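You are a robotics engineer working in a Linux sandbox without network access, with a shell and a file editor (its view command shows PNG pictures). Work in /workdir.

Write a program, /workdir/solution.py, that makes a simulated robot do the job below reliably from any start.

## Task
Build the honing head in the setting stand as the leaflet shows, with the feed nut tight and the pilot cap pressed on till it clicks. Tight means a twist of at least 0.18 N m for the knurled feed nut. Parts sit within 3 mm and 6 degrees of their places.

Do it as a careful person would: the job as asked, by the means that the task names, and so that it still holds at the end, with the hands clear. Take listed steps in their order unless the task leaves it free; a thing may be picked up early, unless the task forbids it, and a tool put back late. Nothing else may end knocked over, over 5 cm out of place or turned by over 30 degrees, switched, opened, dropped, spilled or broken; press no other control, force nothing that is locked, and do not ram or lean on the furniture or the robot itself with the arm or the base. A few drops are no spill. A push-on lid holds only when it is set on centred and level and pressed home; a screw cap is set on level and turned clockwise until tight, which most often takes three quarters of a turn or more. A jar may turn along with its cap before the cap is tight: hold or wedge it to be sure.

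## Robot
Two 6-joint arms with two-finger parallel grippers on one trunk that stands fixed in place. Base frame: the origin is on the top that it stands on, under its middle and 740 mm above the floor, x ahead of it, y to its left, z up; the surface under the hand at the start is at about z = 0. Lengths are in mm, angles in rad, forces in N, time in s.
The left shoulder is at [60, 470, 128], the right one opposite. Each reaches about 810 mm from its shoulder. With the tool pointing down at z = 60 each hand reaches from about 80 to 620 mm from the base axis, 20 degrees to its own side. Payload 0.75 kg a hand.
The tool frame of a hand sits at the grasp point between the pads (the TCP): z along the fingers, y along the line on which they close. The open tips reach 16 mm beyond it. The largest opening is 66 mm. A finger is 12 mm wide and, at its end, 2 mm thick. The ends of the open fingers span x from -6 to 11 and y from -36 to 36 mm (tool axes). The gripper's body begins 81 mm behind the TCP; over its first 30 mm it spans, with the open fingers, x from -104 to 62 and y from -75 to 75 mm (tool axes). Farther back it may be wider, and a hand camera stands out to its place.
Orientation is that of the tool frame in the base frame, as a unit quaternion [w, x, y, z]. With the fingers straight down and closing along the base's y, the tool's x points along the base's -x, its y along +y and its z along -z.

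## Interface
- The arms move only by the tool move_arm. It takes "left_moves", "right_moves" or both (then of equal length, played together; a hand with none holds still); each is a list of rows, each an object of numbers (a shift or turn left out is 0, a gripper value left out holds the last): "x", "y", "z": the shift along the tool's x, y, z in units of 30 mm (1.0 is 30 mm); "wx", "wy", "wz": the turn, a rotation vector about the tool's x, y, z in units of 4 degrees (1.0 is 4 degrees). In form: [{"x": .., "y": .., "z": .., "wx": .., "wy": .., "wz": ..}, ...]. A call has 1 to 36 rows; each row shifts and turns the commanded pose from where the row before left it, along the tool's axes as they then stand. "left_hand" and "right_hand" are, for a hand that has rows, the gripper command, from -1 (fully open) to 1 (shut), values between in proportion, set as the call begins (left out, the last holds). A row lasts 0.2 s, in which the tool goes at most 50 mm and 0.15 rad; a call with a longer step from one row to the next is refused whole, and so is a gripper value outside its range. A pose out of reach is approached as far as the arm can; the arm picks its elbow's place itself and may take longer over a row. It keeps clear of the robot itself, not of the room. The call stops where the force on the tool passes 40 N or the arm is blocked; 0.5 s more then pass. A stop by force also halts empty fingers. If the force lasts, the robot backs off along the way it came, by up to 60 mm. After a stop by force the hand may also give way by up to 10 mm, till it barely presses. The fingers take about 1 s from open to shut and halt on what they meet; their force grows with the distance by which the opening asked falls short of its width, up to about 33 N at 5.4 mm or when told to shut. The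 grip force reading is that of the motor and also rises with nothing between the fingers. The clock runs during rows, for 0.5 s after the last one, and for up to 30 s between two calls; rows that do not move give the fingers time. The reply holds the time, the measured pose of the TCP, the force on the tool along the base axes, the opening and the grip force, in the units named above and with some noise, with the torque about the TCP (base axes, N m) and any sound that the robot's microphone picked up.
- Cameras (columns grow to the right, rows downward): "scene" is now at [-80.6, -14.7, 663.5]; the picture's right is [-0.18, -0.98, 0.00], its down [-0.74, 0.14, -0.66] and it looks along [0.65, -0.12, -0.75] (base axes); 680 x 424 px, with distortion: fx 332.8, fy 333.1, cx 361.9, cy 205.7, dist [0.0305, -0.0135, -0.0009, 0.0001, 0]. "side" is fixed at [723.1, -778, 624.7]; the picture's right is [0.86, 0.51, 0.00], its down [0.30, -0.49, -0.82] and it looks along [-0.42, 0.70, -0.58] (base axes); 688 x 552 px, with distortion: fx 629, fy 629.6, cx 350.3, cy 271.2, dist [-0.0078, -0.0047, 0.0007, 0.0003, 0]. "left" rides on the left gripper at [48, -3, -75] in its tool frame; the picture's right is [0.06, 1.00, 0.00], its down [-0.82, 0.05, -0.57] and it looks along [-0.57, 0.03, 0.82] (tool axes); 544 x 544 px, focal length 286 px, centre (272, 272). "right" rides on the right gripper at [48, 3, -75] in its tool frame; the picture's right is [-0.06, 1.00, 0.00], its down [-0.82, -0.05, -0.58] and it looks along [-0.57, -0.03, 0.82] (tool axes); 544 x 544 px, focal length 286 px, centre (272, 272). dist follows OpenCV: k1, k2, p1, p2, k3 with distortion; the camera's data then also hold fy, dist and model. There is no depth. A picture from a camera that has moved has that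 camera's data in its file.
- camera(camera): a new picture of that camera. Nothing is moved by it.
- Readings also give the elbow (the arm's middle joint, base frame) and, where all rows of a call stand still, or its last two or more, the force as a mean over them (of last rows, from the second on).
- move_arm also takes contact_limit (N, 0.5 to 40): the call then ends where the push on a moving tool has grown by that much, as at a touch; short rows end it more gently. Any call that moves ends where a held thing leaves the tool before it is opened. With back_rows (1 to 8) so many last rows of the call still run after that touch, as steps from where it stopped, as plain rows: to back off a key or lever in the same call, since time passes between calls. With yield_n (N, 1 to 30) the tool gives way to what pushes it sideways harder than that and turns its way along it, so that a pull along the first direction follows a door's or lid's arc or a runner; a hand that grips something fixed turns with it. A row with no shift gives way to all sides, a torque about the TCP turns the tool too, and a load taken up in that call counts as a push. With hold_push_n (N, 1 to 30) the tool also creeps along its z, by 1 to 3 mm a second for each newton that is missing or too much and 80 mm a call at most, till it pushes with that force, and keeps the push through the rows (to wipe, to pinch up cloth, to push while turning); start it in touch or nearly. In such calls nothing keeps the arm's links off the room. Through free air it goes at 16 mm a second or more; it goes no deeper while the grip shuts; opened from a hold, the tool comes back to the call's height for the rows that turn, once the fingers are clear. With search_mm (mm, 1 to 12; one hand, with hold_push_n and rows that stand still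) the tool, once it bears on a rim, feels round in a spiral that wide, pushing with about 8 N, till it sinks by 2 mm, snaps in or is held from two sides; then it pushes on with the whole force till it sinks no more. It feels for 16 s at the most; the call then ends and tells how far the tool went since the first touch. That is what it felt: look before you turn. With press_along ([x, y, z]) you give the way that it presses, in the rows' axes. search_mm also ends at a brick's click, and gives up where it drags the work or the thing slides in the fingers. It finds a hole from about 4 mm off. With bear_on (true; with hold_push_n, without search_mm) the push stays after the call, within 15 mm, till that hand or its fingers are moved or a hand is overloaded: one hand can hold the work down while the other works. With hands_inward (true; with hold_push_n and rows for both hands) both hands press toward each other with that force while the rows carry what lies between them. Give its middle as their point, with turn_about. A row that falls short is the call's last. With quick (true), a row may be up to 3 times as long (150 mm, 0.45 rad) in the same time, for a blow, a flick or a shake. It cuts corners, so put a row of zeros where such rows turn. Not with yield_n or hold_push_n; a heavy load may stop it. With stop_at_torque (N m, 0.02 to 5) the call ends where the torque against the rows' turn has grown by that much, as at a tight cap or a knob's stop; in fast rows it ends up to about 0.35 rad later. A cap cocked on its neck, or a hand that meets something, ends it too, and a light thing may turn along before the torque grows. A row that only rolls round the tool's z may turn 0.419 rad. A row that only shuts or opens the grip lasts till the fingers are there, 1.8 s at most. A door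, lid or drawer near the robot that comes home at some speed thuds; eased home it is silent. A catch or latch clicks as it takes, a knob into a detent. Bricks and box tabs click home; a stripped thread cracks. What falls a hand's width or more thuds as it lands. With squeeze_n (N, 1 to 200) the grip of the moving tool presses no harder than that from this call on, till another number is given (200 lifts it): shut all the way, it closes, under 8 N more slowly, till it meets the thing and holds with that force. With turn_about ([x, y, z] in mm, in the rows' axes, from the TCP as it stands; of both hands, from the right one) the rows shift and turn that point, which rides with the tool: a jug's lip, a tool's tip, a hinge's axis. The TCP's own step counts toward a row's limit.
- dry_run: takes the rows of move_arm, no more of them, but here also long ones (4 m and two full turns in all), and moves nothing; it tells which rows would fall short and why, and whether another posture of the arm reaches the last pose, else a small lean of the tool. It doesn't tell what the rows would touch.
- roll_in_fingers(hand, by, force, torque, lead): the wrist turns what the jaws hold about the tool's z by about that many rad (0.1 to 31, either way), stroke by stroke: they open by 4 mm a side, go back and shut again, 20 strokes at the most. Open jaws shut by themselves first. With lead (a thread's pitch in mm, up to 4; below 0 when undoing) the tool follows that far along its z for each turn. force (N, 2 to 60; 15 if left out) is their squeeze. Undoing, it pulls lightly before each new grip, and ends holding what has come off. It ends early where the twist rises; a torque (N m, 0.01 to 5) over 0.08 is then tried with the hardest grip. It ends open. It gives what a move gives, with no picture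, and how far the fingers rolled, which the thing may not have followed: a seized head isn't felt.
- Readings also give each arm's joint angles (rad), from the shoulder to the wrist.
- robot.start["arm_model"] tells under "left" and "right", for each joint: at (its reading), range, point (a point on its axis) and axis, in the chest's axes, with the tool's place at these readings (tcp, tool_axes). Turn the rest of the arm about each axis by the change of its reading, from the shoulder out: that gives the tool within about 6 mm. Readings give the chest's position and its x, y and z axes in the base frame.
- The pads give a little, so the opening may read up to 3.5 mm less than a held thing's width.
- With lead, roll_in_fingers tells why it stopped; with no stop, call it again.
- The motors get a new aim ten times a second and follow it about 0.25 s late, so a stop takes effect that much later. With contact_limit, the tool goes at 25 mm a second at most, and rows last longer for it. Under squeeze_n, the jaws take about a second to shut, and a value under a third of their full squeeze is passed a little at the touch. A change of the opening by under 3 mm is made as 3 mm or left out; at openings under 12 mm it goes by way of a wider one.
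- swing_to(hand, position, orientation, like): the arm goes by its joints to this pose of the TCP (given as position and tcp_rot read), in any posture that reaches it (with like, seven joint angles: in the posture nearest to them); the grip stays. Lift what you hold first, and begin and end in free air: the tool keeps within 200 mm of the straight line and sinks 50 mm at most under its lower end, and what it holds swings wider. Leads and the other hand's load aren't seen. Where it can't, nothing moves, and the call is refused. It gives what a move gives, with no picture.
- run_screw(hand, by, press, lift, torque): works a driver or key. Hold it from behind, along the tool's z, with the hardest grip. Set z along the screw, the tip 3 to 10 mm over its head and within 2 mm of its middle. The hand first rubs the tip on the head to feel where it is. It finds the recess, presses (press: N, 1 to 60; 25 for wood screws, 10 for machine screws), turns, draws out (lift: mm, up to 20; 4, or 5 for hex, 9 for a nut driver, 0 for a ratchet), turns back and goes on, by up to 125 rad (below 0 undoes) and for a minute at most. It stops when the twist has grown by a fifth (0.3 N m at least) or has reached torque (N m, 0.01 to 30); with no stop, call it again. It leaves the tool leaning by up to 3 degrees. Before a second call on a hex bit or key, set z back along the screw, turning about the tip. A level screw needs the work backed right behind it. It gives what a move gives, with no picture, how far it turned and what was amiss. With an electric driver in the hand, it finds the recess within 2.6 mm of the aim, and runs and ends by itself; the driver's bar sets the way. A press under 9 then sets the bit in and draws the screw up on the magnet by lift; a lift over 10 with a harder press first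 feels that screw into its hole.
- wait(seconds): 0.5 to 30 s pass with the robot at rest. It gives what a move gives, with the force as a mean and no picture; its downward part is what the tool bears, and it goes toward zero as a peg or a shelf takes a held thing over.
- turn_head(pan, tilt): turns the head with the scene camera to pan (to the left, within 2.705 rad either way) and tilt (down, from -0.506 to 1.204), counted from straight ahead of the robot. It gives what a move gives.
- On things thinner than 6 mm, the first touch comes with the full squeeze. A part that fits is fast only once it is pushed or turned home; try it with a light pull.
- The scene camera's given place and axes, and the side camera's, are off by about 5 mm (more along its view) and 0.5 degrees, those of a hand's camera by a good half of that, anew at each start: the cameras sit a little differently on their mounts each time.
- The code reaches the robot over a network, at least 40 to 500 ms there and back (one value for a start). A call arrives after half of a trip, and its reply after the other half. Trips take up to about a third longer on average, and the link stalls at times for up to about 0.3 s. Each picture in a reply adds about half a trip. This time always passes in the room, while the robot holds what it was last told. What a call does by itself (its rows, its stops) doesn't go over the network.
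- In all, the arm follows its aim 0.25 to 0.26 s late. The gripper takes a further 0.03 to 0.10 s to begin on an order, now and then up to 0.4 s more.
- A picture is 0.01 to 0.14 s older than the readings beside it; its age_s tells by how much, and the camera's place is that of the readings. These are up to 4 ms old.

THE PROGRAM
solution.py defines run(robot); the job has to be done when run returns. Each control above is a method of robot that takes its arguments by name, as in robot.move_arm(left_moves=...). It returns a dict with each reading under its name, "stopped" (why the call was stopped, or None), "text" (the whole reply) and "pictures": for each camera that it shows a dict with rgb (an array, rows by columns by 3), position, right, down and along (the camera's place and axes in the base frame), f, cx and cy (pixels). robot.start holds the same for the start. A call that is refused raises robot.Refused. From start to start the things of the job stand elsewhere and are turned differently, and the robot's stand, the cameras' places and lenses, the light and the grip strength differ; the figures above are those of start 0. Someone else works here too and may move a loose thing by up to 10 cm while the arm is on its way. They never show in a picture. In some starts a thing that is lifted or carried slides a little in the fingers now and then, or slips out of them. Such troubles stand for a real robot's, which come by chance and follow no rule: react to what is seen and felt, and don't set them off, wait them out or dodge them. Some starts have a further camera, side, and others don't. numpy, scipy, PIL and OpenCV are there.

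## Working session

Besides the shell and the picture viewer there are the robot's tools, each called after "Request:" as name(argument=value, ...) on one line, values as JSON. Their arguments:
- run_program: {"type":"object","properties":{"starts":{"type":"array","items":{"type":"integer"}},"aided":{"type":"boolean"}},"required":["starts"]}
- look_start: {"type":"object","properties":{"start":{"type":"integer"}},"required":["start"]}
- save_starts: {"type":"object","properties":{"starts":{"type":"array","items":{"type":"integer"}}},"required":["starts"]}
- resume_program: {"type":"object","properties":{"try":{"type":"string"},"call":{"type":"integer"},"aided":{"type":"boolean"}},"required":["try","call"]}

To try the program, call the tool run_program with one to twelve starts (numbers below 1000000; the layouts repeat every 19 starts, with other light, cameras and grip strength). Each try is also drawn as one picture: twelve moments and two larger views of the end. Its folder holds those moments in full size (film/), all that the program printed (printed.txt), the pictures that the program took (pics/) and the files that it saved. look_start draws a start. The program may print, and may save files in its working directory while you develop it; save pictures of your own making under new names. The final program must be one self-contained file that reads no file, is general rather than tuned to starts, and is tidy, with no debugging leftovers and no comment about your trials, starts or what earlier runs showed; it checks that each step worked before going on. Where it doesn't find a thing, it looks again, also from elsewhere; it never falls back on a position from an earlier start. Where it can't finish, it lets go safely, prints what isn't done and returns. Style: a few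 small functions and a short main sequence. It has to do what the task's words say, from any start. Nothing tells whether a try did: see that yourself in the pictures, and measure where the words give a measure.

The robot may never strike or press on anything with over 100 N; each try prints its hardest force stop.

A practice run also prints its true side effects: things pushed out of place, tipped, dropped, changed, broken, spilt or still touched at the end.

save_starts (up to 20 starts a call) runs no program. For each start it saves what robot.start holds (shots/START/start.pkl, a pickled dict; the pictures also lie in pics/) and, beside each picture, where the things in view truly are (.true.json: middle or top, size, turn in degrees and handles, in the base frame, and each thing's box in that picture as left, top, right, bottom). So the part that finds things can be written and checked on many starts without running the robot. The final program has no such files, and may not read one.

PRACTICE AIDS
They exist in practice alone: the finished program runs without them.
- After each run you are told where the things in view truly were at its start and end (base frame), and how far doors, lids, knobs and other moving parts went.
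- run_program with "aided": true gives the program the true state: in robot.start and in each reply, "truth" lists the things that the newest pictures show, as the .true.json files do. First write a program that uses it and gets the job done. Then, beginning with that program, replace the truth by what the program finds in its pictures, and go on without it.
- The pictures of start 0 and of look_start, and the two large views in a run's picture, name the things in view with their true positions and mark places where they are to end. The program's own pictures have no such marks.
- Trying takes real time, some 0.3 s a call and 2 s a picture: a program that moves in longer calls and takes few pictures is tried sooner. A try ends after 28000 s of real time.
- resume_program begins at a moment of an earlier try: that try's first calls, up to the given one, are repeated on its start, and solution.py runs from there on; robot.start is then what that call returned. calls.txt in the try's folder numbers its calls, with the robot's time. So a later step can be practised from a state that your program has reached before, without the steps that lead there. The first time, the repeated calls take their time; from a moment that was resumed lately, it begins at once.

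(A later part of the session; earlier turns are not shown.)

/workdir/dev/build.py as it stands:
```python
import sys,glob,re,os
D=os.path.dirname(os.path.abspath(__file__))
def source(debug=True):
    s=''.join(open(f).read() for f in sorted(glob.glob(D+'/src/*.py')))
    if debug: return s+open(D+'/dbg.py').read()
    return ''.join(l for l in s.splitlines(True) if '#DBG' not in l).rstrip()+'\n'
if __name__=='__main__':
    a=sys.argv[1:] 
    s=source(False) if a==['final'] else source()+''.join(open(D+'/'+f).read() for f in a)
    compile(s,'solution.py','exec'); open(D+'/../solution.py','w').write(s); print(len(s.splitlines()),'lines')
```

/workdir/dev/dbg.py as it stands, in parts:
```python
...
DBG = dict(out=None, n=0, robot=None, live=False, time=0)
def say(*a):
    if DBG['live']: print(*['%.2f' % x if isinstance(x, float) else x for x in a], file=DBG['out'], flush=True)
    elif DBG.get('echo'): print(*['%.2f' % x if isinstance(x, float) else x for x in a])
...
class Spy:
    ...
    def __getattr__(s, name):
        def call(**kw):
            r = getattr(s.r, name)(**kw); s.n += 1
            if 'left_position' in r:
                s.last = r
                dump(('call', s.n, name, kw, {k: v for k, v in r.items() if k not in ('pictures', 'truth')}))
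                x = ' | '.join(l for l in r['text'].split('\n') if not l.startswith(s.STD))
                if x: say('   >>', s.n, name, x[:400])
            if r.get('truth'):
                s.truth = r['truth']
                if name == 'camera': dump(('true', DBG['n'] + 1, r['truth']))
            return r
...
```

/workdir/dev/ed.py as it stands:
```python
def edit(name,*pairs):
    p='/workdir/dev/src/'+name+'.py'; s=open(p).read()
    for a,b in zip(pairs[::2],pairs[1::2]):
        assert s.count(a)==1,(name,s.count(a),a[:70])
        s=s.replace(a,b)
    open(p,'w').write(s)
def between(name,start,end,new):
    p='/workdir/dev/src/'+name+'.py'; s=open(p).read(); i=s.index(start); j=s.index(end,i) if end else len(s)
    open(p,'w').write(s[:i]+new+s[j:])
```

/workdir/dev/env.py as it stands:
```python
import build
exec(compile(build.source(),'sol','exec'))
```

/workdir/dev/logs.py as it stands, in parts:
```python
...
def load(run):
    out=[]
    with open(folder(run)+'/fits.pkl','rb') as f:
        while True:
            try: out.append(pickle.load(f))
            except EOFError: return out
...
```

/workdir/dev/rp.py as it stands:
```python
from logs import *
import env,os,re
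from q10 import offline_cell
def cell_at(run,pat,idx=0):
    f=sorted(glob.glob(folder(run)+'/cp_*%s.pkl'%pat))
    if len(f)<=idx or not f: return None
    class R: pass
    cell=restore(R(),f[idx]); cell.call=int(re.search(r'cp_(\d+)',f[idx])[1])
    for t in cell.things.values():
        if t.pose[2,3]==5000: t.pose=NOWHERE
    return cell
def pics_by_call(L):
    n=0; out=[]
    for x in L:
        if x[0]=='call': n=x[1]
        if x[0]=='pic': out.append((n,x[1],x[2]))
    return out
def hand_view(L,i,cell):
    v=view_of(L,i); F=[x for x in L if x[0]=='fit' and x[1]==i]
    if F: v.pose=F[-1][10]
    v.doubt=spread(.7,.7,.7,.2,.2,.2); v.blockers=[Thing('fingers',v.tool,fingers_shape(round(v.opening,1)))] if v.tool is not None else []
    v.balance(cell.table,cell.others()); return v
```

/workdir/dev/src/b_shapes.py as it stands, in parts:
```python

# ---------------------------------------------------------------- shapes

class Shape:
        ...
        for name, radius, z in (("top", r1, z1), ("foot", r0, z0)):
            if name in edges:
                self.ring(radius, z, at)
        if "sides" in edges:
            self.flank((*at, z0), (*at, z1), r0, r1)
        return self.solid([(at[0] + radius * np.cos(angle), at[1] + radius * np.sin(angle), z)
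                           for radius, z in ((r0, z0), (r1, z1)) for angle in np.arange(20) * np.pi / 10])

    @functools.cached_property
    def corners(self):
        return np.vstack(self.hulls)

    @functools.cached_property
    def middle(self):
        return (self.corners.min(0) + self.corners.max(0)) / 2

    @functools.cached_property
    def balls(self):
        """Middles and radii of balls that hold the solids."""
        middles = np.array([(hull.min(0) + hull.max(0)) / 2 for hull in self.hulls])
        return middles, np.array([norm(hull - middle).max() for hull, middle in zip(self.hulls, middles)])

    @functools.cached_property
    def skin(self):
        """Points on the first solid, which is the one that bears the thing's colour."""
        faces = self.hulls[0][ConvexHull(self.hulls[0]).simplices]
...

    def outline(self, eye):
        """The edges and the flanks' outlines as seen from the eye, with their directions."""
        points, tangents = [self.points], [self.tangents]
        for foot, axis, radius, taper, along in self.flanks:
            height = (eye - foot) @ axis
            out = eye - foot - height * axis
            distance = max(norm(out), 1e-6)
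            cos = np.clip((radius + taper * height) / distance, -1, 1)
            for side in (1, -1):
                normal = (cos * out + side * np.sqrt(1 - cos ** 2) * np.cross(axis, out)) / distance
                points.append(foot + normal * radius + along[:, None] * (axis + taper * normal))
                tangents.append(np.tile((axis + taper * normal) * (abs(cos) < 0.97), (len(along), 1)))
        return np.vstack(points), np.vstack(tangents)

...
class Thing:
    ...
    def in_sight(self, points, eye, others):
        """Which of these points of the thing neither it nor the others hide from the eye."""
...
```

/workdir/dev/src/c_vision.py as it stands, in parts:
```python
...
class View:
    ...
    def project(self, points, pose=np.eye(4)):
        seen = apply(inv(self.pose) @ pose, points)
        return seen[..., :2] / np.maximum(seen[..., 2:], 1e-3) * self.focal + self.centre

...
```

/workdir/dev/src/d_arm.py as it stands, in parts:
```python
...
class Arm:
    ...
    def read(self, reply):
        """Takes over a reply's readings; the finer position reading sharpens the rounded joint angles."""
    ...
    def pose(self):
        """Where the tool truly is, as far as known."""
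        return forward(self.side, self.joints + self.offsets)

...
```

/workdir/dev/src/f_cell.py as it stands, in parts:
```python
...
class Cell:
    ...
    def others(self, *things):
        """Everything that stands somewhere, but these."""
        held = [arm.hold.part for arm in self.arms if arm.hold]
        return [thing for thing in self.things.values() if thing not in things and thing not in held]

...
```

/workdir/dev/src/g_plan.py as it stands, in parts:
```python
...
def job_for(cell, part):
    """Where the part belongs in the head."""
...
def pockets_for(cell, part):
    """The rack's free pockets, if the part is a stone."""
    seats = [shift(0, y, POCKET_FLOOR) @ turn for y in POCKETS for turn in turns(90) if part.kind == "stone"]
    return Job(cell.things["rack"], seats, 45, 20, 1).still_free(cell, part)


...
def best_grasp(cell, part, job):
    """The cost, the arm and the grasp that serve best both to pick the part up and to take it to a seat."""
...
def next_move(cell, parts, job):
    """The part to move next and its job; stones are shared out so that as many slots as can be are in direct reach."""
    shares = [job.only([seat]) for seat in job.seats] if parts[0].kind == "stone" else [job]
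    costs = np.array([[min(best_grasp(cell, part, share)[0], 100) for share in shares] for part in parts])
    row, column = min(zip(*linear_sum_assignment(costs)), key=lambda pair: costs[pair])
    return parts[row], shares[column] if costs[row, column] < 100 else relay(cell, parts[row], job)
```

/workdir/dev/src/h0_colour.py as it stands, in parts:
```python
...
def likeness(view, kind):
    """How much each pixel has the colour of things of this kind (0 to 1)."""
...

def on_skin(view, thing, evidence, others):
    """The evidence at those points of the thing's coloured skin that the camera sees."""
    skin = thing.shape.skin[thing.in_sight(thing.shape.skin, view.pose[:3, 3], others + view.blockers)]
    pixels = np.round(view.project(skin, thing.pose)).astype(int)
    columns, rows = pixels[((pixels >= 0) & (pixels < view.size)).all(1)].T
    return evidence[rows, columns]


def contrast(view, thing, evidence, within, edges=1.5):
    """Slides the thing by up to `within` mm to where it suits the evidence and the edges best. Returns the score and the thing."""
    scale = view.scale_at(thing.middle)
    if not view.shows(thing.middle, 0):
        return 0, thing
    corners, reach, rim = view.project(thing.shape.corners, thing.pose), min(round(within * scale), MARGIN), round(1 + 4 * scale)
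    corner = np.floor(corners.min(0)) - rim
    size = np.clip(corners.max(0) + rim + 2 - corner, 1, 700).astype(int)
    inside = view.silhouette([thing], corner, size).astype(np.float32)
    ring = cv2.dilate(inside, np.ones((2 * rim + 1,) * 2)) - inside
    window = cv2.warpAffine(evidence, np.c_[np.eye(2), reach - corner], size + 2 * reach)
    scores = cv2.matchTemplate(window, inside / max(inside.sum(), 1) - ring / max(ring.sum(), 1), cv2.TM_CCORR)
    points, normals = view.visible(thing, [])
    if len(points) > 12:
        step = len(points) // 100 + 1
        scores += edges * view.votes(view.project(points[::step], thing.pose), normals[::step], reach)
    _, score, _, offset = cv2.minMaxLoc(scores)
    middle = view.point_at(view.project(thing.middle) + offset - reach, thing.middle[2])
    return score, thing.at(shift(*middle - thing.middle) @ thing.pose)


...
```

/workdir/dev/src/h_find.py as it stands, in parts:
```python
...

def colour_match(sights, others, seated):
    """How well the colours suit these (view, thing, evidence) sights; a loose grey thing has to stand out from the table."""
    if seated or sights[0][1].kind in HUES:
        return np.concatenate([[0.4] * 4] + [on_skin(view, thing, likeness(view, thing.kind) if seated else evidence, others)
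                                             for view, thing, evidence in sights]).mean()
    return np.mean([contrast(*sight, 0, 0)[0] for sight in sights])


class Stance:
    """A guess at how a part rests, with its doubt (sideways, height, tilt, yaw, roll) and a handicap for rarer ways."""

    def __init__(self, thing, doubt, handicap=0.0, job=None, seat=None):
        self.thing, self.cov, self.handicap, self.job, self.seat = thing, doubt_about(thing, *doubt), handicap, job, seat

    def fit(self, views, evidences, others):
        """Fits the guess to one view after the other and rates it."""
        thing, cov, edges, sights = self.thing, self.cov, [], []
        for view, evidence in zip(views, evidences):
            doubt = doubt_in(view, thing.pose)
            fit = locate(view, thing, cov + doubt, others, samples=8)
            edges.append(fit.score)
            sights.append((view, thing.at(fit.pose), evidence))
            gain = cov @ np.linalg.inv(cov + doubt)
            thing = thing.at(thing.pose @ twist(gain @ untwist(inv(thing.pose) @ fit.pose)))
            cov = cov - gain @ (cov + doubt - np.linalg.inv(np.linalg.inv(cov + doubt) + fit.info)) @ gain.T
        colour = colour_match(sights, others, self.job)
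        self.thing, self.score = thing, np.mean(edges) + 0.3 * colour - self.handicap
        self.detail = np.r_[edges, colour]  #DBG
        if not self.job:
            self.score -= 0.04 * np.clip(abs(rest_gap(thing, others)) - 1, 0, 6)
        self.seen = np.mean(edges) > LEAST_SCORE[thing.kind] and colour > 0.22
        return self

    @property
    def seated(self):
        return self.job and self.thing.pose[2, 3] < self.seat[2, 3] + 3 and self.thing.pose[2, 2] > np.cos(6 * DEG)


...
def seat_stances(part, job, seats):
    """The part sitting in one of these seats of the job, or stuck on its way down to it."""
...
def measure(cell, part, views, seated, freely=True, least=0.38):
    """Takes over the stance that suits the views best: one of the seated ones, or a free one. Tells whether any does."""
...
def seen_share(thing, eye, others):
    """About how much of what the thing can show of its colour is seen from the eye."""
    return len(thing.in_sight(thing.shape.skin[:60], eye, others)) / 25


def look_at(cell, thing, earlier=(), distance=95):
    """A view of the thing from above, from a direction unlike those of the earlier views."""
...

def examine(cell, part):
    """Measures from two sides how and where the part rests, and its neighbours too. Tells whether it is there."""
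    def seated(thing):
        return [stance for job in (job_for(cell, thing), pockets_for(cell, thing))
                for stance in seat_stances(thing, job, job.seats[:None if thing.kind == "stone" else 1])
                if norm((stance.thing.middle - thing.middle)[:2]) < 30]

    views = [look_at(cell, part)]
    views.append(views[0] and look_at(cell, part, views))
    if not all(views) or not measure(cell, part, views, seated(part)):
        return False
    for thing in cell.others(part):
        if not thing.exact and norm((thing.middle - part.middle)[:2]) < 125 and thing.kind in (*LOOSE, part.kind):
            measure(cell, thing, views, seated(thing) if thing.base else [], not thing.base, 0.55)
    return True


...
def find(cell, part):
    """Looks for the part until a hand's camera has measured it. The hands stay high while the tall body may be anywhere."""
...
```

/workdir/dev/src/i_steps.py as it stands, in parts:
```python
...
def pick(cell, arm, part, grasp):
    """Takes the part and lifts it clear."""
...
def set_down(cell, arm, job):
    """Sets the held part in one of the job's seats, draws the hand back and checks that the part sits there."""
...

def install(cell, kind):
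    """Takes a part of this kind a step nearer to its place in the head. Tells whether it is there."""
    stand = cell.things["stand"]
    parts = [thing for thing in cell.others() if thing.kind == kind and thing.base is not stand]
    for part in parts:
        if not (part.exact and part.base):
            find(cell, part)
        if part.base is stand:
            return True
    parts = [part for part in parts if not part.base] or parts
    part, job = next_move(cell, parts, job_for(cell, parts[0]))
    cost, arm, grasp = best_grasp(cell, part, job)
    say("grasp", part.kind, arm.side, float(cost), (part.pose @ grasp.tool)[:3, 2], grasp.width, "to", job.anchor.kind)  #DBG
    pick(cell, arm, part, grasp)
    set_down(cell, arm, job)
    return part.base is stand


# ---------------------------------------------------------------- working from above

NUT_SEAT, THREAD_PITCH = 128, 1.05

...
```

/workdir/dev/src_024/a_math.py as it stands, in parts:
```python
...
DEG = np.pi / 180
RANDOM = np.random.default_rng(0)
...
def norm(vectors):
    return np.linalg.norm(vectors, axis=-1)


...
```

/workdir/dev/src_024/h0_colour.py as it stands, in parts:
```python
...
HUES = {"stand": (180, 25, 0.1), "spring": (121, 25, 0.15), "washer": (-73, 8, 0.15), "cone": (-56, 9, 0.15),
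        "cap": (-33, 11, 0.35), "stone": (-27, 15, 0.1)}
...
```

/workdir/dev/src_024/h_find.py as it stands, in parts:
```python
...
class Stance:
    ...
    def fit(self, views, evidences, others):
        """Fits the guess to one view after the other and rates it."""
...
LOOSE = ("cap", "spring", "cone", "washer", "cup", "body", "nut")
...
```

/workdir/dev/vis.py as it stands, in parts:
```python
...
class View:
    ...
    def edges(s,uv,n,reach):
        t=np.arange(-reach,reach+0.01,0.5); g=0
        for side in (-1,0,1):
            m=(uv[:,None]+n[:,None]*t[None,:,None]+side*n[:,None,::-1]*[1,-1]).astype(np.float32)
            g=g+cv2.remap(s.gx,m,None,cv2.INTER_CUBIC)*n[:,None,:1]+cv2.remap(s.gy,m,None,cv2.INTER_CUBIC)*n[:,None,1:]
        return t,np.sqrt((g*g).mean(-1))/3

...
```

View /workdir/pics/m1.png

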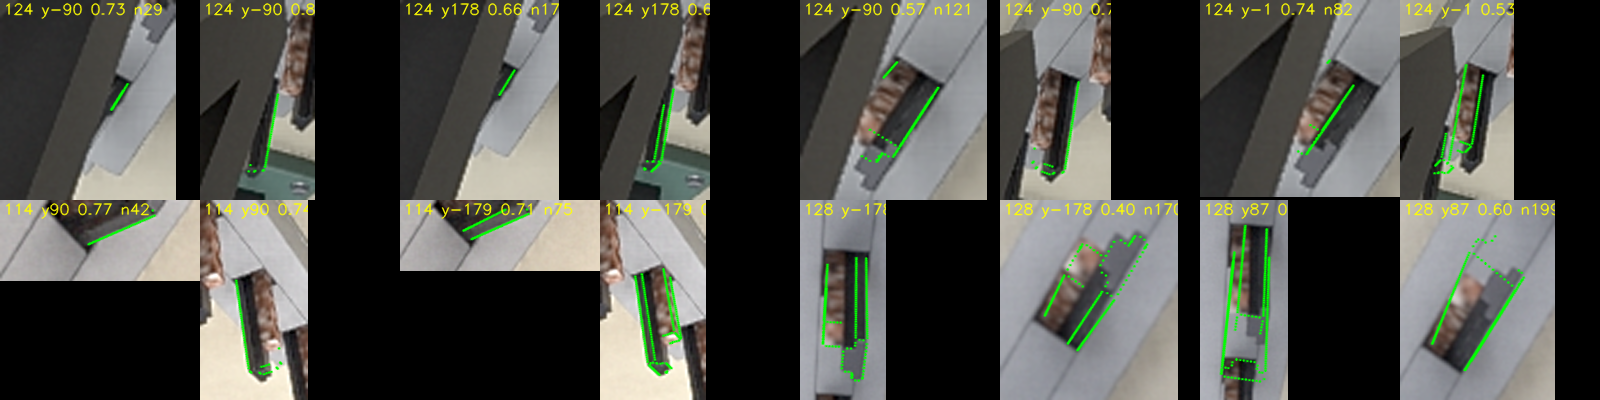

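```bash
cd /workdir/dev; python3 - <<'E'
from ed import *
between('b_shapes','''    @functools.cached_property
    def skin(self):''','    def outline(self','''    @functools.cached_property
    def skins(self):
        """Points on the faces of each solid; the first solid bears the thing's colour."""
        skins = []
        for faces in (hull[ConvexHull(hull).simplices] for hull in self.hulls):
            areas = norm(np.cross(faces[:, 1] - faces[:, 0], faces[:, 2] - faces[:, 0]))
            skins.append((RANDOM.dirichlet((1, 1, 1), (200, 1)) @ RANDOM.choice(faces, 200, p=areas / areas.sum()))[:, 0])
        return skins

''')
between('h0_colour','def on_skin(','def contrast(','''def on_skin(view, thing, solid, evidence, others):
    """The evidence at those points on one of the thing's solids that the camera sees."""
    skin = thing.shape.skins[solid]
    pixels = np.round(view.project(skin[thing.in_sight(skin, view.pose[:3, 3], others + view.blockers)], thing.pose)).astype(int)
    columns, rows = pixels[((pixels >= 0) & (pixels < view.size)).all(1)].T
    return evidence[rows, columns]


''')
between('h_find','def colour_match(','class Stance','''def colour_match(sights, others, seated):
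    """How well the colours suit these (view, thing, evidence) sights.

    A loose grey thing has to stand out from the table, and a stone's carrier must not have the abrasive's colour.
    """
    def share(solid, unseen):
        return np.concatenate([[unseen] * 4] + [on_skin(view, thing, solid, view.likeness(kind) if seated else evidence, others)
                                                for view, thing, evidence in sights]).mean()

    kind = sights[0][1].kind
    if seated or kind in HUES:
        return share(0, 0.4) - (share(1, 0) if kind == "stone" else 0)
    return np.mean([contrast(*sight, 0, 0)[0] for sight in sights])


''')
edit('h_find','view.likeness(kind) if','likeness(view, kind) if',
'''        thing, cov, edges, sights = self.thing, self.cov, [], []''','''        thing, cov, fits, sights = self.thing, self.cov, [], []''',
'''            edges.append(fit.score)
''','''            fits.append(fit)
''',
'''        colour = colour_match(sights, others, self.job)
        self.thing, self.score = thing, np.mean(edges) + 0.3 * colour - self.handicap
        self.detail = np.r_[edges, colour]  #DBG
''','''        edges = sum(fit.score * fit.count for fit in fits) / (10 + sum(fit.count for fit in fits))
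        colour = colour_match(sights, others, self.job)
        self.thing, self.score = thing, edges + 0.3 * colour - self.handicap
        self.detail = np.r_[[fit.score for fit in fits], edges, colour]  #DBG
''','np.mean(edges) > LEAST','edges > LEAST',
'thing.shape.skin[:60]','thing.shape.skins[0][:60]')
between('h_find','def examine(','# -------------','''def examine(cell, part):
    """Measures from two sides how and where the part rests, and its loose neighbours too. Tells whether it is there."""
    seated = [stance for job in (job_for(cell, part), pockets_for(cell, part))
              for stance in seat_stances(part, job, job.seats[:None if part.kind == "stone" else 1])
              if norm((stance.thing.middle - part.middle)[:2]) < 30]
    views = [look_at(cell, part)]
    views.append(views[0] and look_at(cell, part, views))
    if not all(views) or not measure(cell, part, views, seated):
        return False
    for thing in cell.others(part):
        if thing.kind in LOOSE and not thing.exact and norm((thing.middle - part.middle)[:2]) < 125:
            measure(cell, thing, views, [], least=0.55)
    return True


''')
between('i_steps','def install(','# -------------','''def install(cell, kind):
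    """Takes a part of this kind a step nearer to its place in the head. Tells whether it is there."""
    stand = cell.things["stand"]
    parts = [thing for thing in cell.others() if thing.kind == kind and thing.base is not stand]
    for stray in [part for part in parts if not part.base][:1]:
        find(cell, stray)
        if stray.base is stand:
            return True
        parts = [stray]
    part, job = next_move(cell, parts, job_for(cell, parts[0]))
    if not part.exact:
        find(cell, part)
    cost, arm, grasp = best_grasp(cell, part, job)
    if cost < np.inf:
        say("grasp", part.kind, arm.side, float(cost), (part.pose @ grasp.tool)[:3, 2], grasp.width, "to", job.anchor.kind)  #DBG
        pick(cell, arm, part, grasp)
        set_down(cell, arm, job)
    return part.base is stand


''')
E
cat > u10.py <<'E'
from rp import *
got=[]; env.say_stances=lambda part,st: got.extend(st)
yaw=lambda s:np.arctan2(s.thing.pose[1,0],s.thing.pose[0,0])/DEG
for s in (124,116,128,114,131,115,118,119,122,126,129):
    r='24_%d'%s; L=load(r); P=pics_by_call(L); cell=cell_at(r,'body')
    ids=[i for n,i,c in P if n>=cell.call and c!='scene'][:2]; views=[hand_view(L,i,cell) for i in ids]; line='%d'%s
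    S=[t for t in cell.others() if t.kind=='stone']; S.sort(key=lambda t:norm(views[0].project(t.middle)-272)+norm(views[1].project(t.middle)-272))
    for p in S[:2]:
        job=pockets_for(cell,p); got.clear()
        st=[x for x in seat_stances(p,job,job.seats) if norm((x.thing.middle-p.middle)[:2])<30]
        if not st: line+=' | -'; continue
        ok=measure(cell,p,views,st,False); g=sorted(got,key=lambda s:-s.score); o=[x for x in g if abs((yaw(x)-yaw(g[0])+180)%360-180)>30][0]
        line+=' | %d %4d %.2f c%.2f (%.2f c%.2f)'%(ok,yaw(g[0]),g[0].score,g[0].detail[-1],o.score,o.detail[-1])
    cell=cell_at(r,'again'); S=cell and [t for t in cell.others() if t.kind=='stone' and t.pose[2,3]>40]
    if S:
        i=[i for n,i,c in P if n<=cell.call][-1]; v=hand_view(L,i,cell); p=S[0]; job=job_for(cell,p); got.clear()
        measure(cell,p,[v],list(seat_stances(p,job,job.seats)),False); line+=' slot: '+' '.join('%.2f(c%.2f,z%.0f,%d)'%(x.score,x.detail[-1],x.thing.pose[2,3],yaw(x)) for x in sorted(got,key=lambda s:-s.score)[:4])
    print(line,flush=True)
E
export OMP_NUM_THREADS=1; python3 u10.py
```

```text
124 | 1  179 0.78 c0.60 (0.46 c0.11) | 1  179 0.69 c0.63 (0.61 c0.05) slot: 0.68(c0.67,z48,90) 0.61(c0.66,z50,90) 0.59(c0.65,z55,89) 0.25(c0.23,z48,0)
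116 | 1 -179 0.83 c0.63 (0.45 c0.20) | 1 -179 0.72 c0.51 (0.43 c0.33)
128 | 1 -177 0.62 c0.36 (0.47 c0.29) | 1 -178 0.57 c0.38 (0.45 c0.10) slot: 0.68(c0.63,z48,91) 0.61(c0.59,z55,91) 0.59(c0.57,z55,91) 0.37(c0.40,z67,-88)
114 | 1 -179 0.86 c0.70 (0.43 c0.12) | 1  179 0.83 c0.60 (0.63 c0.37) slot: 0.72(c0.68,z48,91) 0.65(c0.65,z50,91) 0.61(c0.64,z56,91) 0.39(c0.33,z78,91)
131 | 1 -178 0.54 c0.31 (0.49 c0.35) | 1  179 0.62 c0.43 (0.38 c0.02)
115 | 1 -179 0.59 c0.34 (0.44 c0.26) | 1 -179 0.83 c0.79 (0.53 c0.58) slot: 0.68(c0.63,z49,90) 0.62(c0.62,z54,91) 0.61(c0.60,z56,91) 0.35(c0.40,z48,0)
118 | 1 -179 0.72 c0.61 (0.42 c0.11) | 1  179 0.76 c0.69 (0.41 c0.08) slot: 0.67(c0.67,z48,89) 0.60(c0.69,z54,89) 0.58(c0.61,z58,89) 0.35(c0.40,z52,179)
119 | 1 -179 0.68 c0.46 (0.44 c0.19) | 1  179 0.70 c0.56 (0.51 c0.29) slot: 0.65(c0.60,z48,90) 0.59(c0.62,z56,89) 0.58(c0.62,z61,89) 0.46(c0.55,z70,89)
122 | 1  179 0.71 c0.58 (0.47 c0.10) | 1  179 0.71 c0.58 (0.43 c0.16) slot: 0.65(c0.60,z49,89) 0.60(c0.60,z55,89) 0.58(c0.60,z57,89) 0.31(c0.40,z80,-90)
126 | 1 -178 0.62 c0.45 (0.51 c0.22) | 1  179 0.65 c0.50 (0.50 c0.05) slot: 0.69(c0.64,z49,91) 0.64(c0.63,z54,91) 0.61(c0.55,z56,91) 0.35(c0.30,z79,92)
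129 | 1 -179 0.73 c0.57 (0.48 c0.25) | 1 -179 0.68 c0.55 (0.47 c0.27) slot: 0.65(c0.68,z48,89) 0.58(c0.69,z54,88) 0.55(c0.68,z56,88) 0.48(c0.23,z48,0)
```

```bash
cd /workdir/dev; python3 - <<'E'
s=open('dbg.py').read()
s=s.replace("            r = getattr(s.r, name)(**kw); s.n += 1\n","            if s.last['time'] > DBG.get('limit', 1150): raise SystemExit('TIME')\n            r = getattr(s.r, name)(**kw); s.n += 1\n")
open('dbg.py','w').write(s)
E
cat > lg.sh <<'E'
#!/bin/bash
grep -v "   fit\|glide\|travel\|lower\|sight\|grip\|TRUTH\|stance\|^spotted\|^mount\|== trouble\|   roll\|   press" /workdir/runs/$(printf %03d $1)_start$2/log.txt | sed 's/ cpu.*//' | cut -c1-${W:-140}
E
chmod +x lg.sh; export OMP_NUM_THREADS=1; python3 u6.py 15 4 17; python3 build.py
```

```text
L15 views sta14 rac52 hol51 sta46 str54 body [16, 62] | bod:r0.1 sto:l1.6 sto:l2.0 sto:l2.4 sto:l2.7 con:r1.1 cup:r1.6 spr:r1.7 was:r5.2 nut:r2.8 cap:r2.2 cpu 17
L4 views sta14 rac52 hol53 sta46 str54 body [37, 41] | bod:r0.2 sto:l1.6 sto:l2.0 sto:l2.4 sto:l2.7 con:r3.4 cup:r1.6 spr:l9.3 was:r0.7 nut:r1.3 cap:r2.2 cpu 19
L17 views sta9 rac58 hol51 sta51 str55 body [9, 66] | bod:r0.1 sto:l1.5 sto:l1.9 sto:r3.1 sto:l1.2>ra sto:r2.1 con:r2.0 cup:r1.7 spr:r1.8 was:r0.7 nut:r1.4 cap:r2.2 cpu 27
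1920 lines
```

Request:
run_program(starts=[128,129,116,122,114,115,118,119,124,131,126,117], aided=true)

```text
start 128: the program ran to its end; ended at 755 s after 524 calls; force stops 0; side effects: none; picture: runs/025_start128/film.png
truly, at the start (base frame, mm): head body middle [463.0, 124.0, 21.0], turned -93.0 degrees; honing stone middle [190.0, 265.0, 37.0], turned 180.0 degrees; honing stone middle [190.0, 215.0, 37.0], turned 180.0 degrees; honing stone middle [190.0, 165.0, 37.0], turned 180.0 degrees; honing stone middle [190.0, 115.0, 37.0], turned 180.0 degrees; expander cone middle [232.0, -229.0, 25.0], turned -3.0 degrees; retaining cup middle [300.0, -61.0, 8.0], turned -128.0 degrees; feed spring middle [209.0, -306.0, 9.0], turned -88.0 degrees; thrust washer middle [304.0, -255.0, 9.0], turned -85.0 degrees; knurled feed nut middle [368.0, -159.0, 7.0], turned -86.0 degrees; pilot cap middle [103.0, -309.0, 9.0], turned -147.0 degrees; leaflet middle [547.0, -130.0, 133.0], turned -88.0 degrees
truly, at the end (base frame, mm): head body middle [220.0, -50.0, 94.0], turned 177.0 degrees; honing stone middle [219.0, -68.0, 79.0], turned -93.0 degrees; honing stone middle [238.0, -51.0, 79.0], turned -3.0 degrees; honing stone middle [221.0, -32.0, 79.0], turned 87.0 degrees; honing stone middle [202.0, -49.0, 79.0], turned 177.0 degrees; expander cone middle [220.0, -50.0, 95.0], turned 9.0 degrees; retaining cup middle [220.0, -51.0, 108.0], turned -115.0 degrees; feed spring middle [220.0, -51.0, 129.0], turned -47.0 degrees; thrust washer middle [220.0, -50.0, 141.0], turned -56.0 degrees; knurled feed nut middle [220.0, -50.0, 151.0], turned -90.0 degrees; pilot cap middle [220.0, -50.0, 172.0], turned -148.0 degrees
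done

start 129: the program ran to its end; ended at 812 s after 542 calls; force stops 0; side effects: none; picture: runs/025_start129/film.png
truly, at the start (base frame, mm): head body middle [245.0, -125.0, 78.0], turned 54.0 degrees; honing stone middle [190.0, 265.0, 37.0], turned -180.0 degrees; honing stone middle [190.0, 215.0, 37.0], turned -180.0 degrees; honing stone middle [190.0, 165.0, 37.0], turned -180.0 degrees; honing stone middle [190.0, 115.0, 37.0], turned -180.0 degrees; expander cone middle [152.0, -78.0, 25.0], turned -40.0 degrees; retaining cup middle [525.0, -250.0, 8.0], turned 140.0 degrees; feed spring middle [178.0, -363.0, 9.0], turned 124.0 degrees; thrust washer middle [296.0, -328.0, 9.0], turned -89.0 degrees; knurled feed nut middle [427.0, -192.0, 7.0], turned -93.0 degrees; pilot cap middle [306.0, -149.0, 9.0], turned 71.0 degrees; leaflet middle [457.0, 78.0, 133.0], turned -83.0 degrees
truly, at the end (base frame, mm): head body middle [220.0, -50.0, 94.0], turned 87.0 degrees; honing stone middle [220.0, -67.0, 79.0], turned -93.0 degrees; honing stone middle [238.0, -51.0, 79.0], turned -3.0 degrees; honing stone middle [221.0, -32.0, 79.0], turned 87.0 degrees; honing stone middle [202.0, -49.0, 79.0], turned 177.0 degrees; expander cone middle [220.0, -50.0, 95.0], turned -135.0 degrees; retaining cup middle [219.0, -50.0, 108.0], turned 153.0 degrees; feed spring middle [219.0, -50.0, 129.0], turned 150.0 degrees; thrust washer middle [220.0, -50.0, 141.0], turned -77.0 degrees; knurled feed nut middle [220.0, -50.0, 151.0], turned 34.0 degrees; pilot cap middle [220.0, -50.0, 172.0], turned 85.0 degrees
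done

start 116: the program ran to its end; ended at 880 s after 564 calls; force stops 0; side effects: none; picture: runs/025_start116/film.png
truly, at the start (base frame, mm): head body middle [126.0, 300.0, 78.0], turned -11.0 degrees; honing stone middle [190.0, 265.0, 37.0], turned -180.0 degrees; honing stone middle [190.0, 215.0, 37.0], turned -180.0 degrees; honing stone middle [190.0, 165.0, 37.0], turned -180.0 degrees; honing stone middle [190.0, 115.0, 37.0], turned -180.0 degrees; expander cone middle [78.0, -70.0, 25.0], turned -31.0 degrees; retaining cup middle [188.0, -344.0, 8.0], turned -163.0 degrees; feed spring middle [225.0, -166.0, 9.0], turned 53.0 degrees; thrust washer middle [300.0, -350.0, 21.0], turned -90.0 degrees; knurled feed nut middle [357.0, -281.0, 7.0], turned -20.0 degrees; pilot cap middle [4.0, -237.0, 9.0], turned 8.0 degrees; leaflet middle [528.0, -55.0, 133.0], turned -85.0 degrees
truly, at the end (base frame, mm): head body middle [220.0, -50.0, 94.0], turned -3.0 degrees; honing stone middle [237.0, -51.0, 79.0], turned -3.0 degrees; honing stone middle [219.0, -67.0, 79.0], turned -93.0 degrees; honing stone middle [203.0, -49.0, 79.0], turned 177.0 degrees; honing stone middle [221.0, -32.0, 79.0], turned 87.0 degrees; expander cone middle [220.0, -50.0, 95.0], turned 36.0 degrees; retaining cup middle [220.0, -50.0, 108.0], turned -166.0 degrees; feed spring middle [220.0, -50.0, 129.0], turned 64.0 degrees; thrust washer middle [220.0, -50.0, 141.0], turned -49.0 degrees; knurled feed nut middle [220.0, -50.0, 151.0], turned -11.0 degrees; pilot cap middle [220.0, -50.0, 172.0], turned -23.0 degrees
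setting in the stone: the fingers did not close on it
setting in the stone: the fingers did not close on it
setting in the stone: it is not where it was seen
done

start 122: the program ran to its end; ended at 792 s after 517 calls; force stops 0; side effects: none; picture: runs/025_start122/film.png
truly, at the start (base frame, mm): head body middle [131.0, 72.0, 78.0], turned 38.0 degrees; honing stone middle [190.0, 265.0, 37.0], turned -180.0 degrees; honing stone middle [190.0, 215.0, 37.0], turned -180.0 degrees; honing stone middle [190.0, 165.0, 37.0], turned -180.0 degrees; honing stone middle [190.0, 115.0, 37.0], turned -180.0 degrees; expander cone middle [292.0, -113.0, 25.0], turned -63.0 degrees; retaining cup middle [89.0, -117.0, 8.0], turned 64.0 degrees; feed spring middle [78.0, -188.0, 9.0], turned 51.0 degrees; thrust washer middle [300.0, -350.0, 21.0], turned -90.0 degrees; knurled feed nut middle [-11.0, -86.0, 7.0], turned 140.0 degrees; pilot cap middle [381.0, -220.0, 9.0], turned 58.0 degrees; leaflet middle [537.0, 3.0, 133.0], turned -97.0 degrees
truly, at the end (base frame, mm): head body middle [220.0, -50.0, 94.0], turned -3.0 degrees; honing stone middle [219.0, -68.0, 79.0], turned -93.0 degrees; honing stone middle [238.0, -51.0, 79.0], turned -3.0 degrees; honing stone middle [203.0, -49.0, 79.0], turned 177.0 degrees; honing stone middle [221.0, -33.0, 79.0], turned 87.0 degrees; expander cone middle [220.0, -50.0, 95.0], turned -35.0 degrees; retaining cup middle [220.0, -50.0, 108.0], turned 19.0 degrees; feed spring middle [220.0, -51.0, 129.0], turned 33.0 degrees; thrust washer middle [220.0, -50.0, 141.0], turned -50.0 degrees; knurled feed nut middle [220.0, -50.0, 151.0], turned -106.0 degrees; pilot cap middle [220.0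, -50.0, 172.0], turned 88.0 degrees
done

start 114: the program ran to its end; ended at 742 s after 537 calls; force stops 0; side effects: none; picture: runs/025_start114/film.png
truly, at the start (base frame, mm): head body middle [505.0, 241.0, 78.0], turned 127.0 degrees; honing stone middle [340.0, 215.0, 37.0], turned -180.0 degrees; honing stone middle [340.0, 165.0, 37.0], turned -180.0 degrees; honing stone middle [340.0, 115.0, 37.0], turned -180.0 degrees; honing stone middle [340.0, 65.0, 37.0], turned -180.0 degrees; expander cone middle [523.0, -49.0, 25.0], turned -18.0 degrees; retaining cup middle [201.0, -192.0, 8.0], turned 164.0 degrees; feed spring middle [207.0, -298.0, 9.0], turned 45.0 degrees; thrust washer middle [450.0, -400.0, 21.0], turned -90.0 degrees; knurled feed nut middle [275.0, -502.0, 7.0], turned 81.0 degrees; pilot cap middle [533.0, -90.0, 9.0], turned 147.0 degrees; leaflet middle [688.0, -165.0, 133.0], turned -96.0 degrees
truly, at the end (base frame, mm): head body middle [370.0, -100.0, 94.0], turned 88.0 degrees; honing stone middle [370.0, -118.0, 79.0], turned -93.0 degrees; honing stone middle [388.0, -101.0, 79.0], turned -4.0 degrees; honing stone middle [371.0, -82.0, 79.0], turned 88.0 degrees; honing stone middle [352.0, -99.0, 79.0], turned 178.0 degrees; expander cone middle [370.0, -100.0, 95.0], turned -4.0 degrees; retaining cup middle [370.0, -100.0, 108.0], turned 148.0 degrees; feed spring middle [370.0, -100.0, 129.0], turned 42.0 degrees; thrust washer middle [370.0, -100.0, 141.0], turned -60.0 degrees; knurled feed nut middle [370.0, -100.0, 151.0], turned 86.0 degrees; pilot cap middle [370.0, -100.0, 172.0], turned 162.0 degrees
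done

start 115: the program ran to its end; ended at 599 s after 303 calls; force stops 0; side effects: none; picture: runs/025_start115/film.png
truly, at the start (base frame, mm): head body middle [193.0, 107.0, 78.0], turned 30.0 degrees; honing stone middle [240.0, 215.0, 37.0], turned 180.0 degrees; honing stone middle [240.0, 165.0, 37.0], turned 180.0 degrees; honing stone middle [240.0, 115.0, 37.0], turned 180.0 degrees; honing stone middle [240.0, 65.0, 37.0], turned 180.0 degrees; expander cone middle [235.0, -248.0, 25.0], turned 168.0 degrees; retaining cup middle [203.0, -517.0, 8.0], turned -85.0 degrees; feed spring middle [443.0, -166.0, 9.0], turned -167.0 degrees; thrust washer middle [350.0, -400.0, 21.0], turned -90.0 degrees; knurled feed nut middle [380.0, -31.0, 7.0], turned 164.0 degrees; pilot cap middle [308.0, -214.0, 9.0], turned -18.0 degrees; leaflet middle [584.0, -62.0, 133.0], turned -88.0 degrees
truly, at the end (base frame, mm): head body middle [270.0, -100.0, 94.0], turned 0.0 degrees; honing stone middle [270.0, -118.0, 79.0], turned -90.0 degrees; honing stone middle [270.0, -82.0, 79.0], turned 90.0 degrees; honing stone middle [240.0, 115.0, 37.0], turned 180.0 degrees; honing stone middle [341.0, -98.0, 10.0], turned 177.0 degrees; expander cone middle [235.0, -248.0, 25.0], turned 168.0 degrees; retaining cup middle [203.0, -517.0, 8.0], turned -85.0 degrees; feed spring middle [443.0, -166.0, 9.0], turned -167.0 degrees; thrust washer middle [350.0, -400.0, 21.0], turned -90.0 degrees; knurled feed nut middle [380.0, -31.0, 7.0], turned 164.0 degrees; pilot cap middle [308.0, -214.0, 9.0], turned -18.0 degrees
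setting in the stone: no grasp fits it
setting in the stone: no grasp fits it
setting in the stone: no grasp fits it
setting in the stone: no grasp fits it
setting in the stone: no grasp fits it
setting in the stone: no grasp fits it
setting in the stone: no grasp fits it
setting in the stone: no grasp fits it
setting in the stone: no grasp fits it
not done: setting in the stone, setting in the stone, setting in the cone, setting in the cup, setting in the spring, setting in the washer, setting in the nut, tightening the nut, setting in the cap, pressing the cap on

start 118: the program ran to its end; ended at 976 s after 574 calls; force stops 0; side effects: none; picture: runs/025_start118/film.png
truly, at the start (base frame, mm): head body middle [96.0, -14.0, 78.0], turned -129.0 degrees; honing stone middle [190.0, 265.0, 37.0], turned 180.0 degrees; honing stone middle [190.0, 215.0, 37.0], turned 180.0 degrees; honing stone middle [190.0, 165.0, 37.0], turned 180.0 degrees; honing stone middle [190.0, 115.0, 37.0], turned 180.0 degrees; expander cone middle [49.0, -351.0, 25.0], turned -1.0 degrees; retaining cup middle [292.0, 27.0, 8.0], turned -114.0 degrees; feed spring middle [161.0, -79.0, 9.0], turned 65.0 degrees; thrust washer middle [300.0, -350.0, 21.0], turned -90.0 degrees; knurled feed nut middle [233.0, -373.0, 7.0], turned 135.0 degrees; pilot cap middle [154.0, -150.0, 9.0], turned 46.0 degrees; leaflet middle [483.0, -57.0, 133.0], turned -87.0 degrees
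truly, at the end (base frame, mm): head body middle [220.0, -50.0, 94.0], turned 177.0 degrees; honing stone middle [219.0, -67.0, 79.0], turned -93.0 degrees; honing stone middle [238.0, -51.0, 79.0], turned -3.0 degrees; honing stone middle [221.0, -33.0, 79.0], turned 87.0 degrees; honing stone middle [202.0, -49.0, 79.0], turned 177.0 degrees; expander cone middle [220.0, -50.0, 95.0], turned 55.0 degrees; retaining cup middle [220.0, -51.0, 108.0], turned -103.0 degrees; feed spring middle [220.0, -50.0, 129.0], turned 16.0 degrees; thrust washer middle [220.0, -50.0, 141.0], turned -49.0 degrees; knurled feed nut middle [220.0, -50.0, 151.0], turned 160.0 degrees; pilot cap middle [220.0, -50.0, 172.0], turned 33.0 degrees
setting in the cone: the right arm did not get where it was sent
setting in the cone: the right arm did not get where it was sent
setting in the cone: the right arm did not get where it was sent
setting in the cone: the right arm did not get where it was sent
done

start 119: the program ran to its end; ended at 823 s after 531 calls; force stops 0; side effects: none; picture: runs/025_start119/film.png
truly, at the start (base frame, mm): head body middle [307.0, -78.0, 78.0], turned -124.0 degrees; honing stone middle [190.0, 265.0, 37.0], turned -180.0 degrees; honing stone middle [190.0, 215.0, 37.0], turned -180.0 degrees; honing stone middle [190.0, 165.0, 37.0], turned -180.0 degrees; honing stone middle [190.0, 115.0, 37.0], turned -180.0 degrees; expander cone middle [366.0, -74.0, 25.0], turned 166.0 degrees; retaining cup middle [101.0, -150.0, 8.0], turned 19.0 degrees; feed spring middle [364.0, -35.0, 9.0], turned 174.0 degrees; thrust washer middle [301.0, -290.0, 16.0], turned -90.0 degrees; knurled feed nut middle [41.0, -217.0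, 7.0], turned -67.0 degrees; pilot cap middle [372.0, -196.0, 9.0], turned -164.0 degrees; leaflet middle [539.0, -82.0, 133.0], turned -95.0 degrees
truly, at the end (base frame, mm): head body middle [220.0, -50.0, 94.0], turned -93.0 degrees; honing stone middle [219.0, -68.0, 79.0], turned -92.0 degrees; honing stone middle [237.0, -51.0, 79.0], turned -3.0 degrees; honing stone middle [221.0, -32.0, 79.0], turned 87.0 degrees; honing stone middle [203.0, -49.0, 79.0], turned 177.0 degrees; expander cone middle [220.0, -50.0, 95.0], turned 178.0 degrees; retaining cup middle [220.0, -50.0, 108.0], turned -14.0 degrees; feed spring middle [221.0, -50.0, 129.0], turned -175.0 degrees; thrust washer middle [220.0, -50.0, 141.0], turned -30.0 degrees; knurled feed nut middle [220.0, -50.0, 151.0], turned -119.0 degrees; pilot cap middle [220.0, -50.0, 172.0], turned -149.0 degrees
done

start 124: the program ran to its end; ended at 803 s after 519 calls; force stops 0; side effects: none; picture: runs/025_start124/film.png
truly, at the start (base frame, mm): head body middle [362.0, 154.0, 78.0], turned -11.0 degrees; honing stone middle [290.0, 215.0, 37.0], turned 180.0 degrees; honing stone middle [290.0, 165.0, 37.0], turned 180.0 degrees; honing stone middle [290.0, 115.0, 37.0], turned 180.0 degrees; honing stone middle [290.0, 65.0, 37.0], turned 180.0 degrees; expander cone middle [384.0, -285.0, 31.0], turned -96.0 degrees; retaining cup middle [124.0, -44.0, 8.0], turned -30.0 degrees; feed spring middle [413.0, -192.0, 9.0], turned -51.0 degrees; thrust washer middle [403.0, -368.0, 9.0], turned -95.0 degrees; knurled feed nut middle [491.0, -415.0, 7.0], turned 175.0 degrees; pilot cap middle [195.0, -304.0, 9.0], turned -159.0 degrees; leaflet middle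 [648.0, 8.0, 133.0], turned -90.0 degrees
truly, at the end (base frame, mm): head body middle [320.0, -100.0, 94.0], turned -93.0 degrees; honing stone middle [319.0, -117.0, 79.0], turned -93.0 degrees; honing stone middle [321.0, -82.0, 79.0], turned 87.0 degrees; honing stone middle [302.0, -99.0, 79.0], turned 177.0 degrees; honing stone middle [338.0, -101.0, 79.0], turned -3.0 degrees; expander cone middle [320.0, -100.0, 95.0], turned -68.0 degrees; retaining cup middle [319.0, -100.0, 108.0], turned -78.0 degrees; feed spring middle [320.0, -101.0, 129.0], turned -39.0 degrees; thrust washer middle [320.0, -100.0, 141.0], turned -69.0 degrees; knurled feed nut middle [320.0, -100.0, 151.0], turned -157.0 degrees; pilot cap middle [320.0, -100.0, 172.0], turned -158.0 degrees
done

start 131: the program ran to its end; ended at 852 s after 578 calls; force stops 0; side effects: none; picture: runs/025_start131/film.png
truly, at the start (base frame, mm): head body middle [313.0, -173.0, 78.0], turned 67.0 degrees; honing stone middle [140.0, 215.0, 37.0], turned 180.0 degrees; honing stone middle [140.0, 165.0, 37.0], turned 180.0 degrees; honing stone middle [140.0, 115.0, 37.0], turned 180.0 degrees; honing stone middle [140.0, 65.0, 37.0], turned 180.0 degrees; expander cone middle [84.0, -5.0, 25.0], turned -100.0 degrees; retaining cup middle [154.0, -228.0, 8.0], turned 175.0 degrees; feed spring middle [197.0, -410.0, 9.0], turned -23.0 degrees; thrust washer middle [250.0, -400.0, 21.0], turned -90.0 degrees; knurled feed nut middle [37.0, -147.0, 7.0], turned 143.0 degrees; pilot cap middle [301.0, -358.0, 9.0], turned -7.0 degrees; leaflet middle [510.0, -129.0, 133.0], turned -92.0 degrees
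truly, at the end (base frame, mm): head body middle [170.0, -100.0, 94.0], turned 87.0 degrees; honing stone middle [153.0, -99.0, 79.0], turned 177.0 degrees; honing stone middle [171.0, -83.0, 79.0], turned 87.0 degrees; honing stone middle [170.0, -118.0, 79.0], turned -93.0 degrees; honing stone middle [188.0, -101.0, 79.0], turned -3.0 degrees; expander cone middle [170.0, -100.0, 95.0], turned -24.0 degrees; retaining cup middle [171.0, -100.0, 108.0], turned 172.0 degrees; feed spring middle [170.0, -101.0, 129.0], turned 14.0 degrees; thrust washer middle [170.0, -100.0, 141.0], turned -49.0 degrees; knurled feed nut middle [170.0, -100.0, 151.0], turned 135.0 degrees; pilot cap middle [170.0, -100.0, 172.0], turned 38.0 degrees; leaflet middle [510.0, -129.0, 133.0], turned -92.0 degrees
setting in the stone: no grasp fits it
done

start 126: the program ran to its end; ended at 733 s after 510 calls; force stops 0; side effects: none; picture: runs/025_start126/film.png
truly, at the start (base frame, mm): head body middle [58.0, 144.0, 78.0], turned 57.0 degrees; honing stone middle [240.0, 215.0, 37.0], turned 180.0 degrees; honing stone middle [240.0, 165.0, 37.0], turned 180.0 degrees; honing stone middle [240.0, 115.0, 37.0], turned 180.0 degrees; honing stone middle [240.0, 65.0, 37.0], turned 180.0 degrees; expander cone middle [432.0, -122.0, 25.0], turned 4.0 degrees; retaining cup middle [66.0, -274.0, 8.0], turned 7.0 degrees; feed spring middle [324.0, -206.0, 9.0], turned -47.0 degrees; thrust washer middle [348.0, -345.0, 17.0], turned -85.0 degrees; knurled feed nut middle [429.0, -251.0, 7.0], turned -113.0 degrees; pilot cap middle [233.0, -255.0, 9.0], turned 16.0 degrees; leaflet middle [612.0, -5.0, 133.0], turned -89.0 degrees
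truly, at the end (base frame, mm): head body middle [270.0, -100.0, 94.0], turned 87.0 degrees; honing stone middle [269.0, -118.0, 79.0], turned -93.0 degrees; honing stone middle [271.0, -82.0, 79.0], turned 86.0 degrees; honing stone middle [252.0, -99.0, 79.0], turned 177.0 degrees; honing stone middle [288.0, -101.0, 79.0], turned -3.0 degrees; retaining cup middle [270.0, -101.0, 108.0], turned -41.0 degrees; feed spring middle [270.0, -100.0, 129.0], turned -36.0 degrees; thrust washer middle [270.0, -100.0, 141.0], turned 68.0 degrees; knurled feed nut middle [270.0, -100.0, 151.0], turned -104.0 degrees; pilot cap middle [270.0, -100.0, 172.0], turned 32.0 degrees
done

start 117: the program ran to its end; ended at 804 s after 547 calls; force stops 0; side effects: none; picture: runs/025_start117/film.png
truly, at the start (base frame, mm): head body middle [315.0, 79.0, 78.0], turned -14.0 degrees; honing stone middle [240.0, 165.0, 37.0], turned 180.0 degrees; honing stone middle [240.0, 115.0, 37.0], turned 180.0 degrees; honing stone middle [240.0, 65.0, 37.0], turned 180.0 degrees; honing stone middle [240.0, 15.0, 37.0], turned 180.0 degrees; expander cone middle [198.0, -90.0, 25.0], turned 9.0 degrees; retaining cup middle [309.0, -52.0, 8.0], turned 174.0 degrees; feed spring middle [185.0, -411.0, 9.0], turned 163.0 degrees; thrust washer middle [350.0, -450.0, 21.0], turned -90.0 degrees; knurled feed nut middle [192.0, -148.0, 7.0], turned 176.0 degrees; pilot cap middle [285.0, -461.0, 9.0], turned 17.0 degrees; leaflet middle [554.0, -249.0, 133.0], turned -91.0 degrees
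truly, at the end (base frame, mm): head body middle [270.0, -150.0, 94.0], turned -3.0 degrees; honing stone middle [269.0, -168.0, 79.0], turned -92.0 degrees; honing stone middle [271.0, -132.0, 79.0], turned 87.0 degrees; honing stone middle [288.0, -151.0, 79.0], turned -3.0 degrees; honing stone middle [252.0, -149.0, 79.0], turned 177.0 degrees; expander cone middle [270.0, -150.0, 95.0], turned -11.0 degrees; retaining cup middle [269.0, -150.0, 108.0], turned 156.0 degrees; feed spring middle [270.0, -151.0, 129.0], turned -179.0 degrees; thrust washer middle [270.0, -150.0, 141.0], turned -34.0 degrees; knurled feed nut middle [270.0, -150.0, 151.0], turned 167.0 degrees; pilot cap middle [270.0, -150.0, 172.0], turned 70.0 degrees; leaflet middle [554.0, -249.0, 133.0], turned -91.0 degrees
done
```

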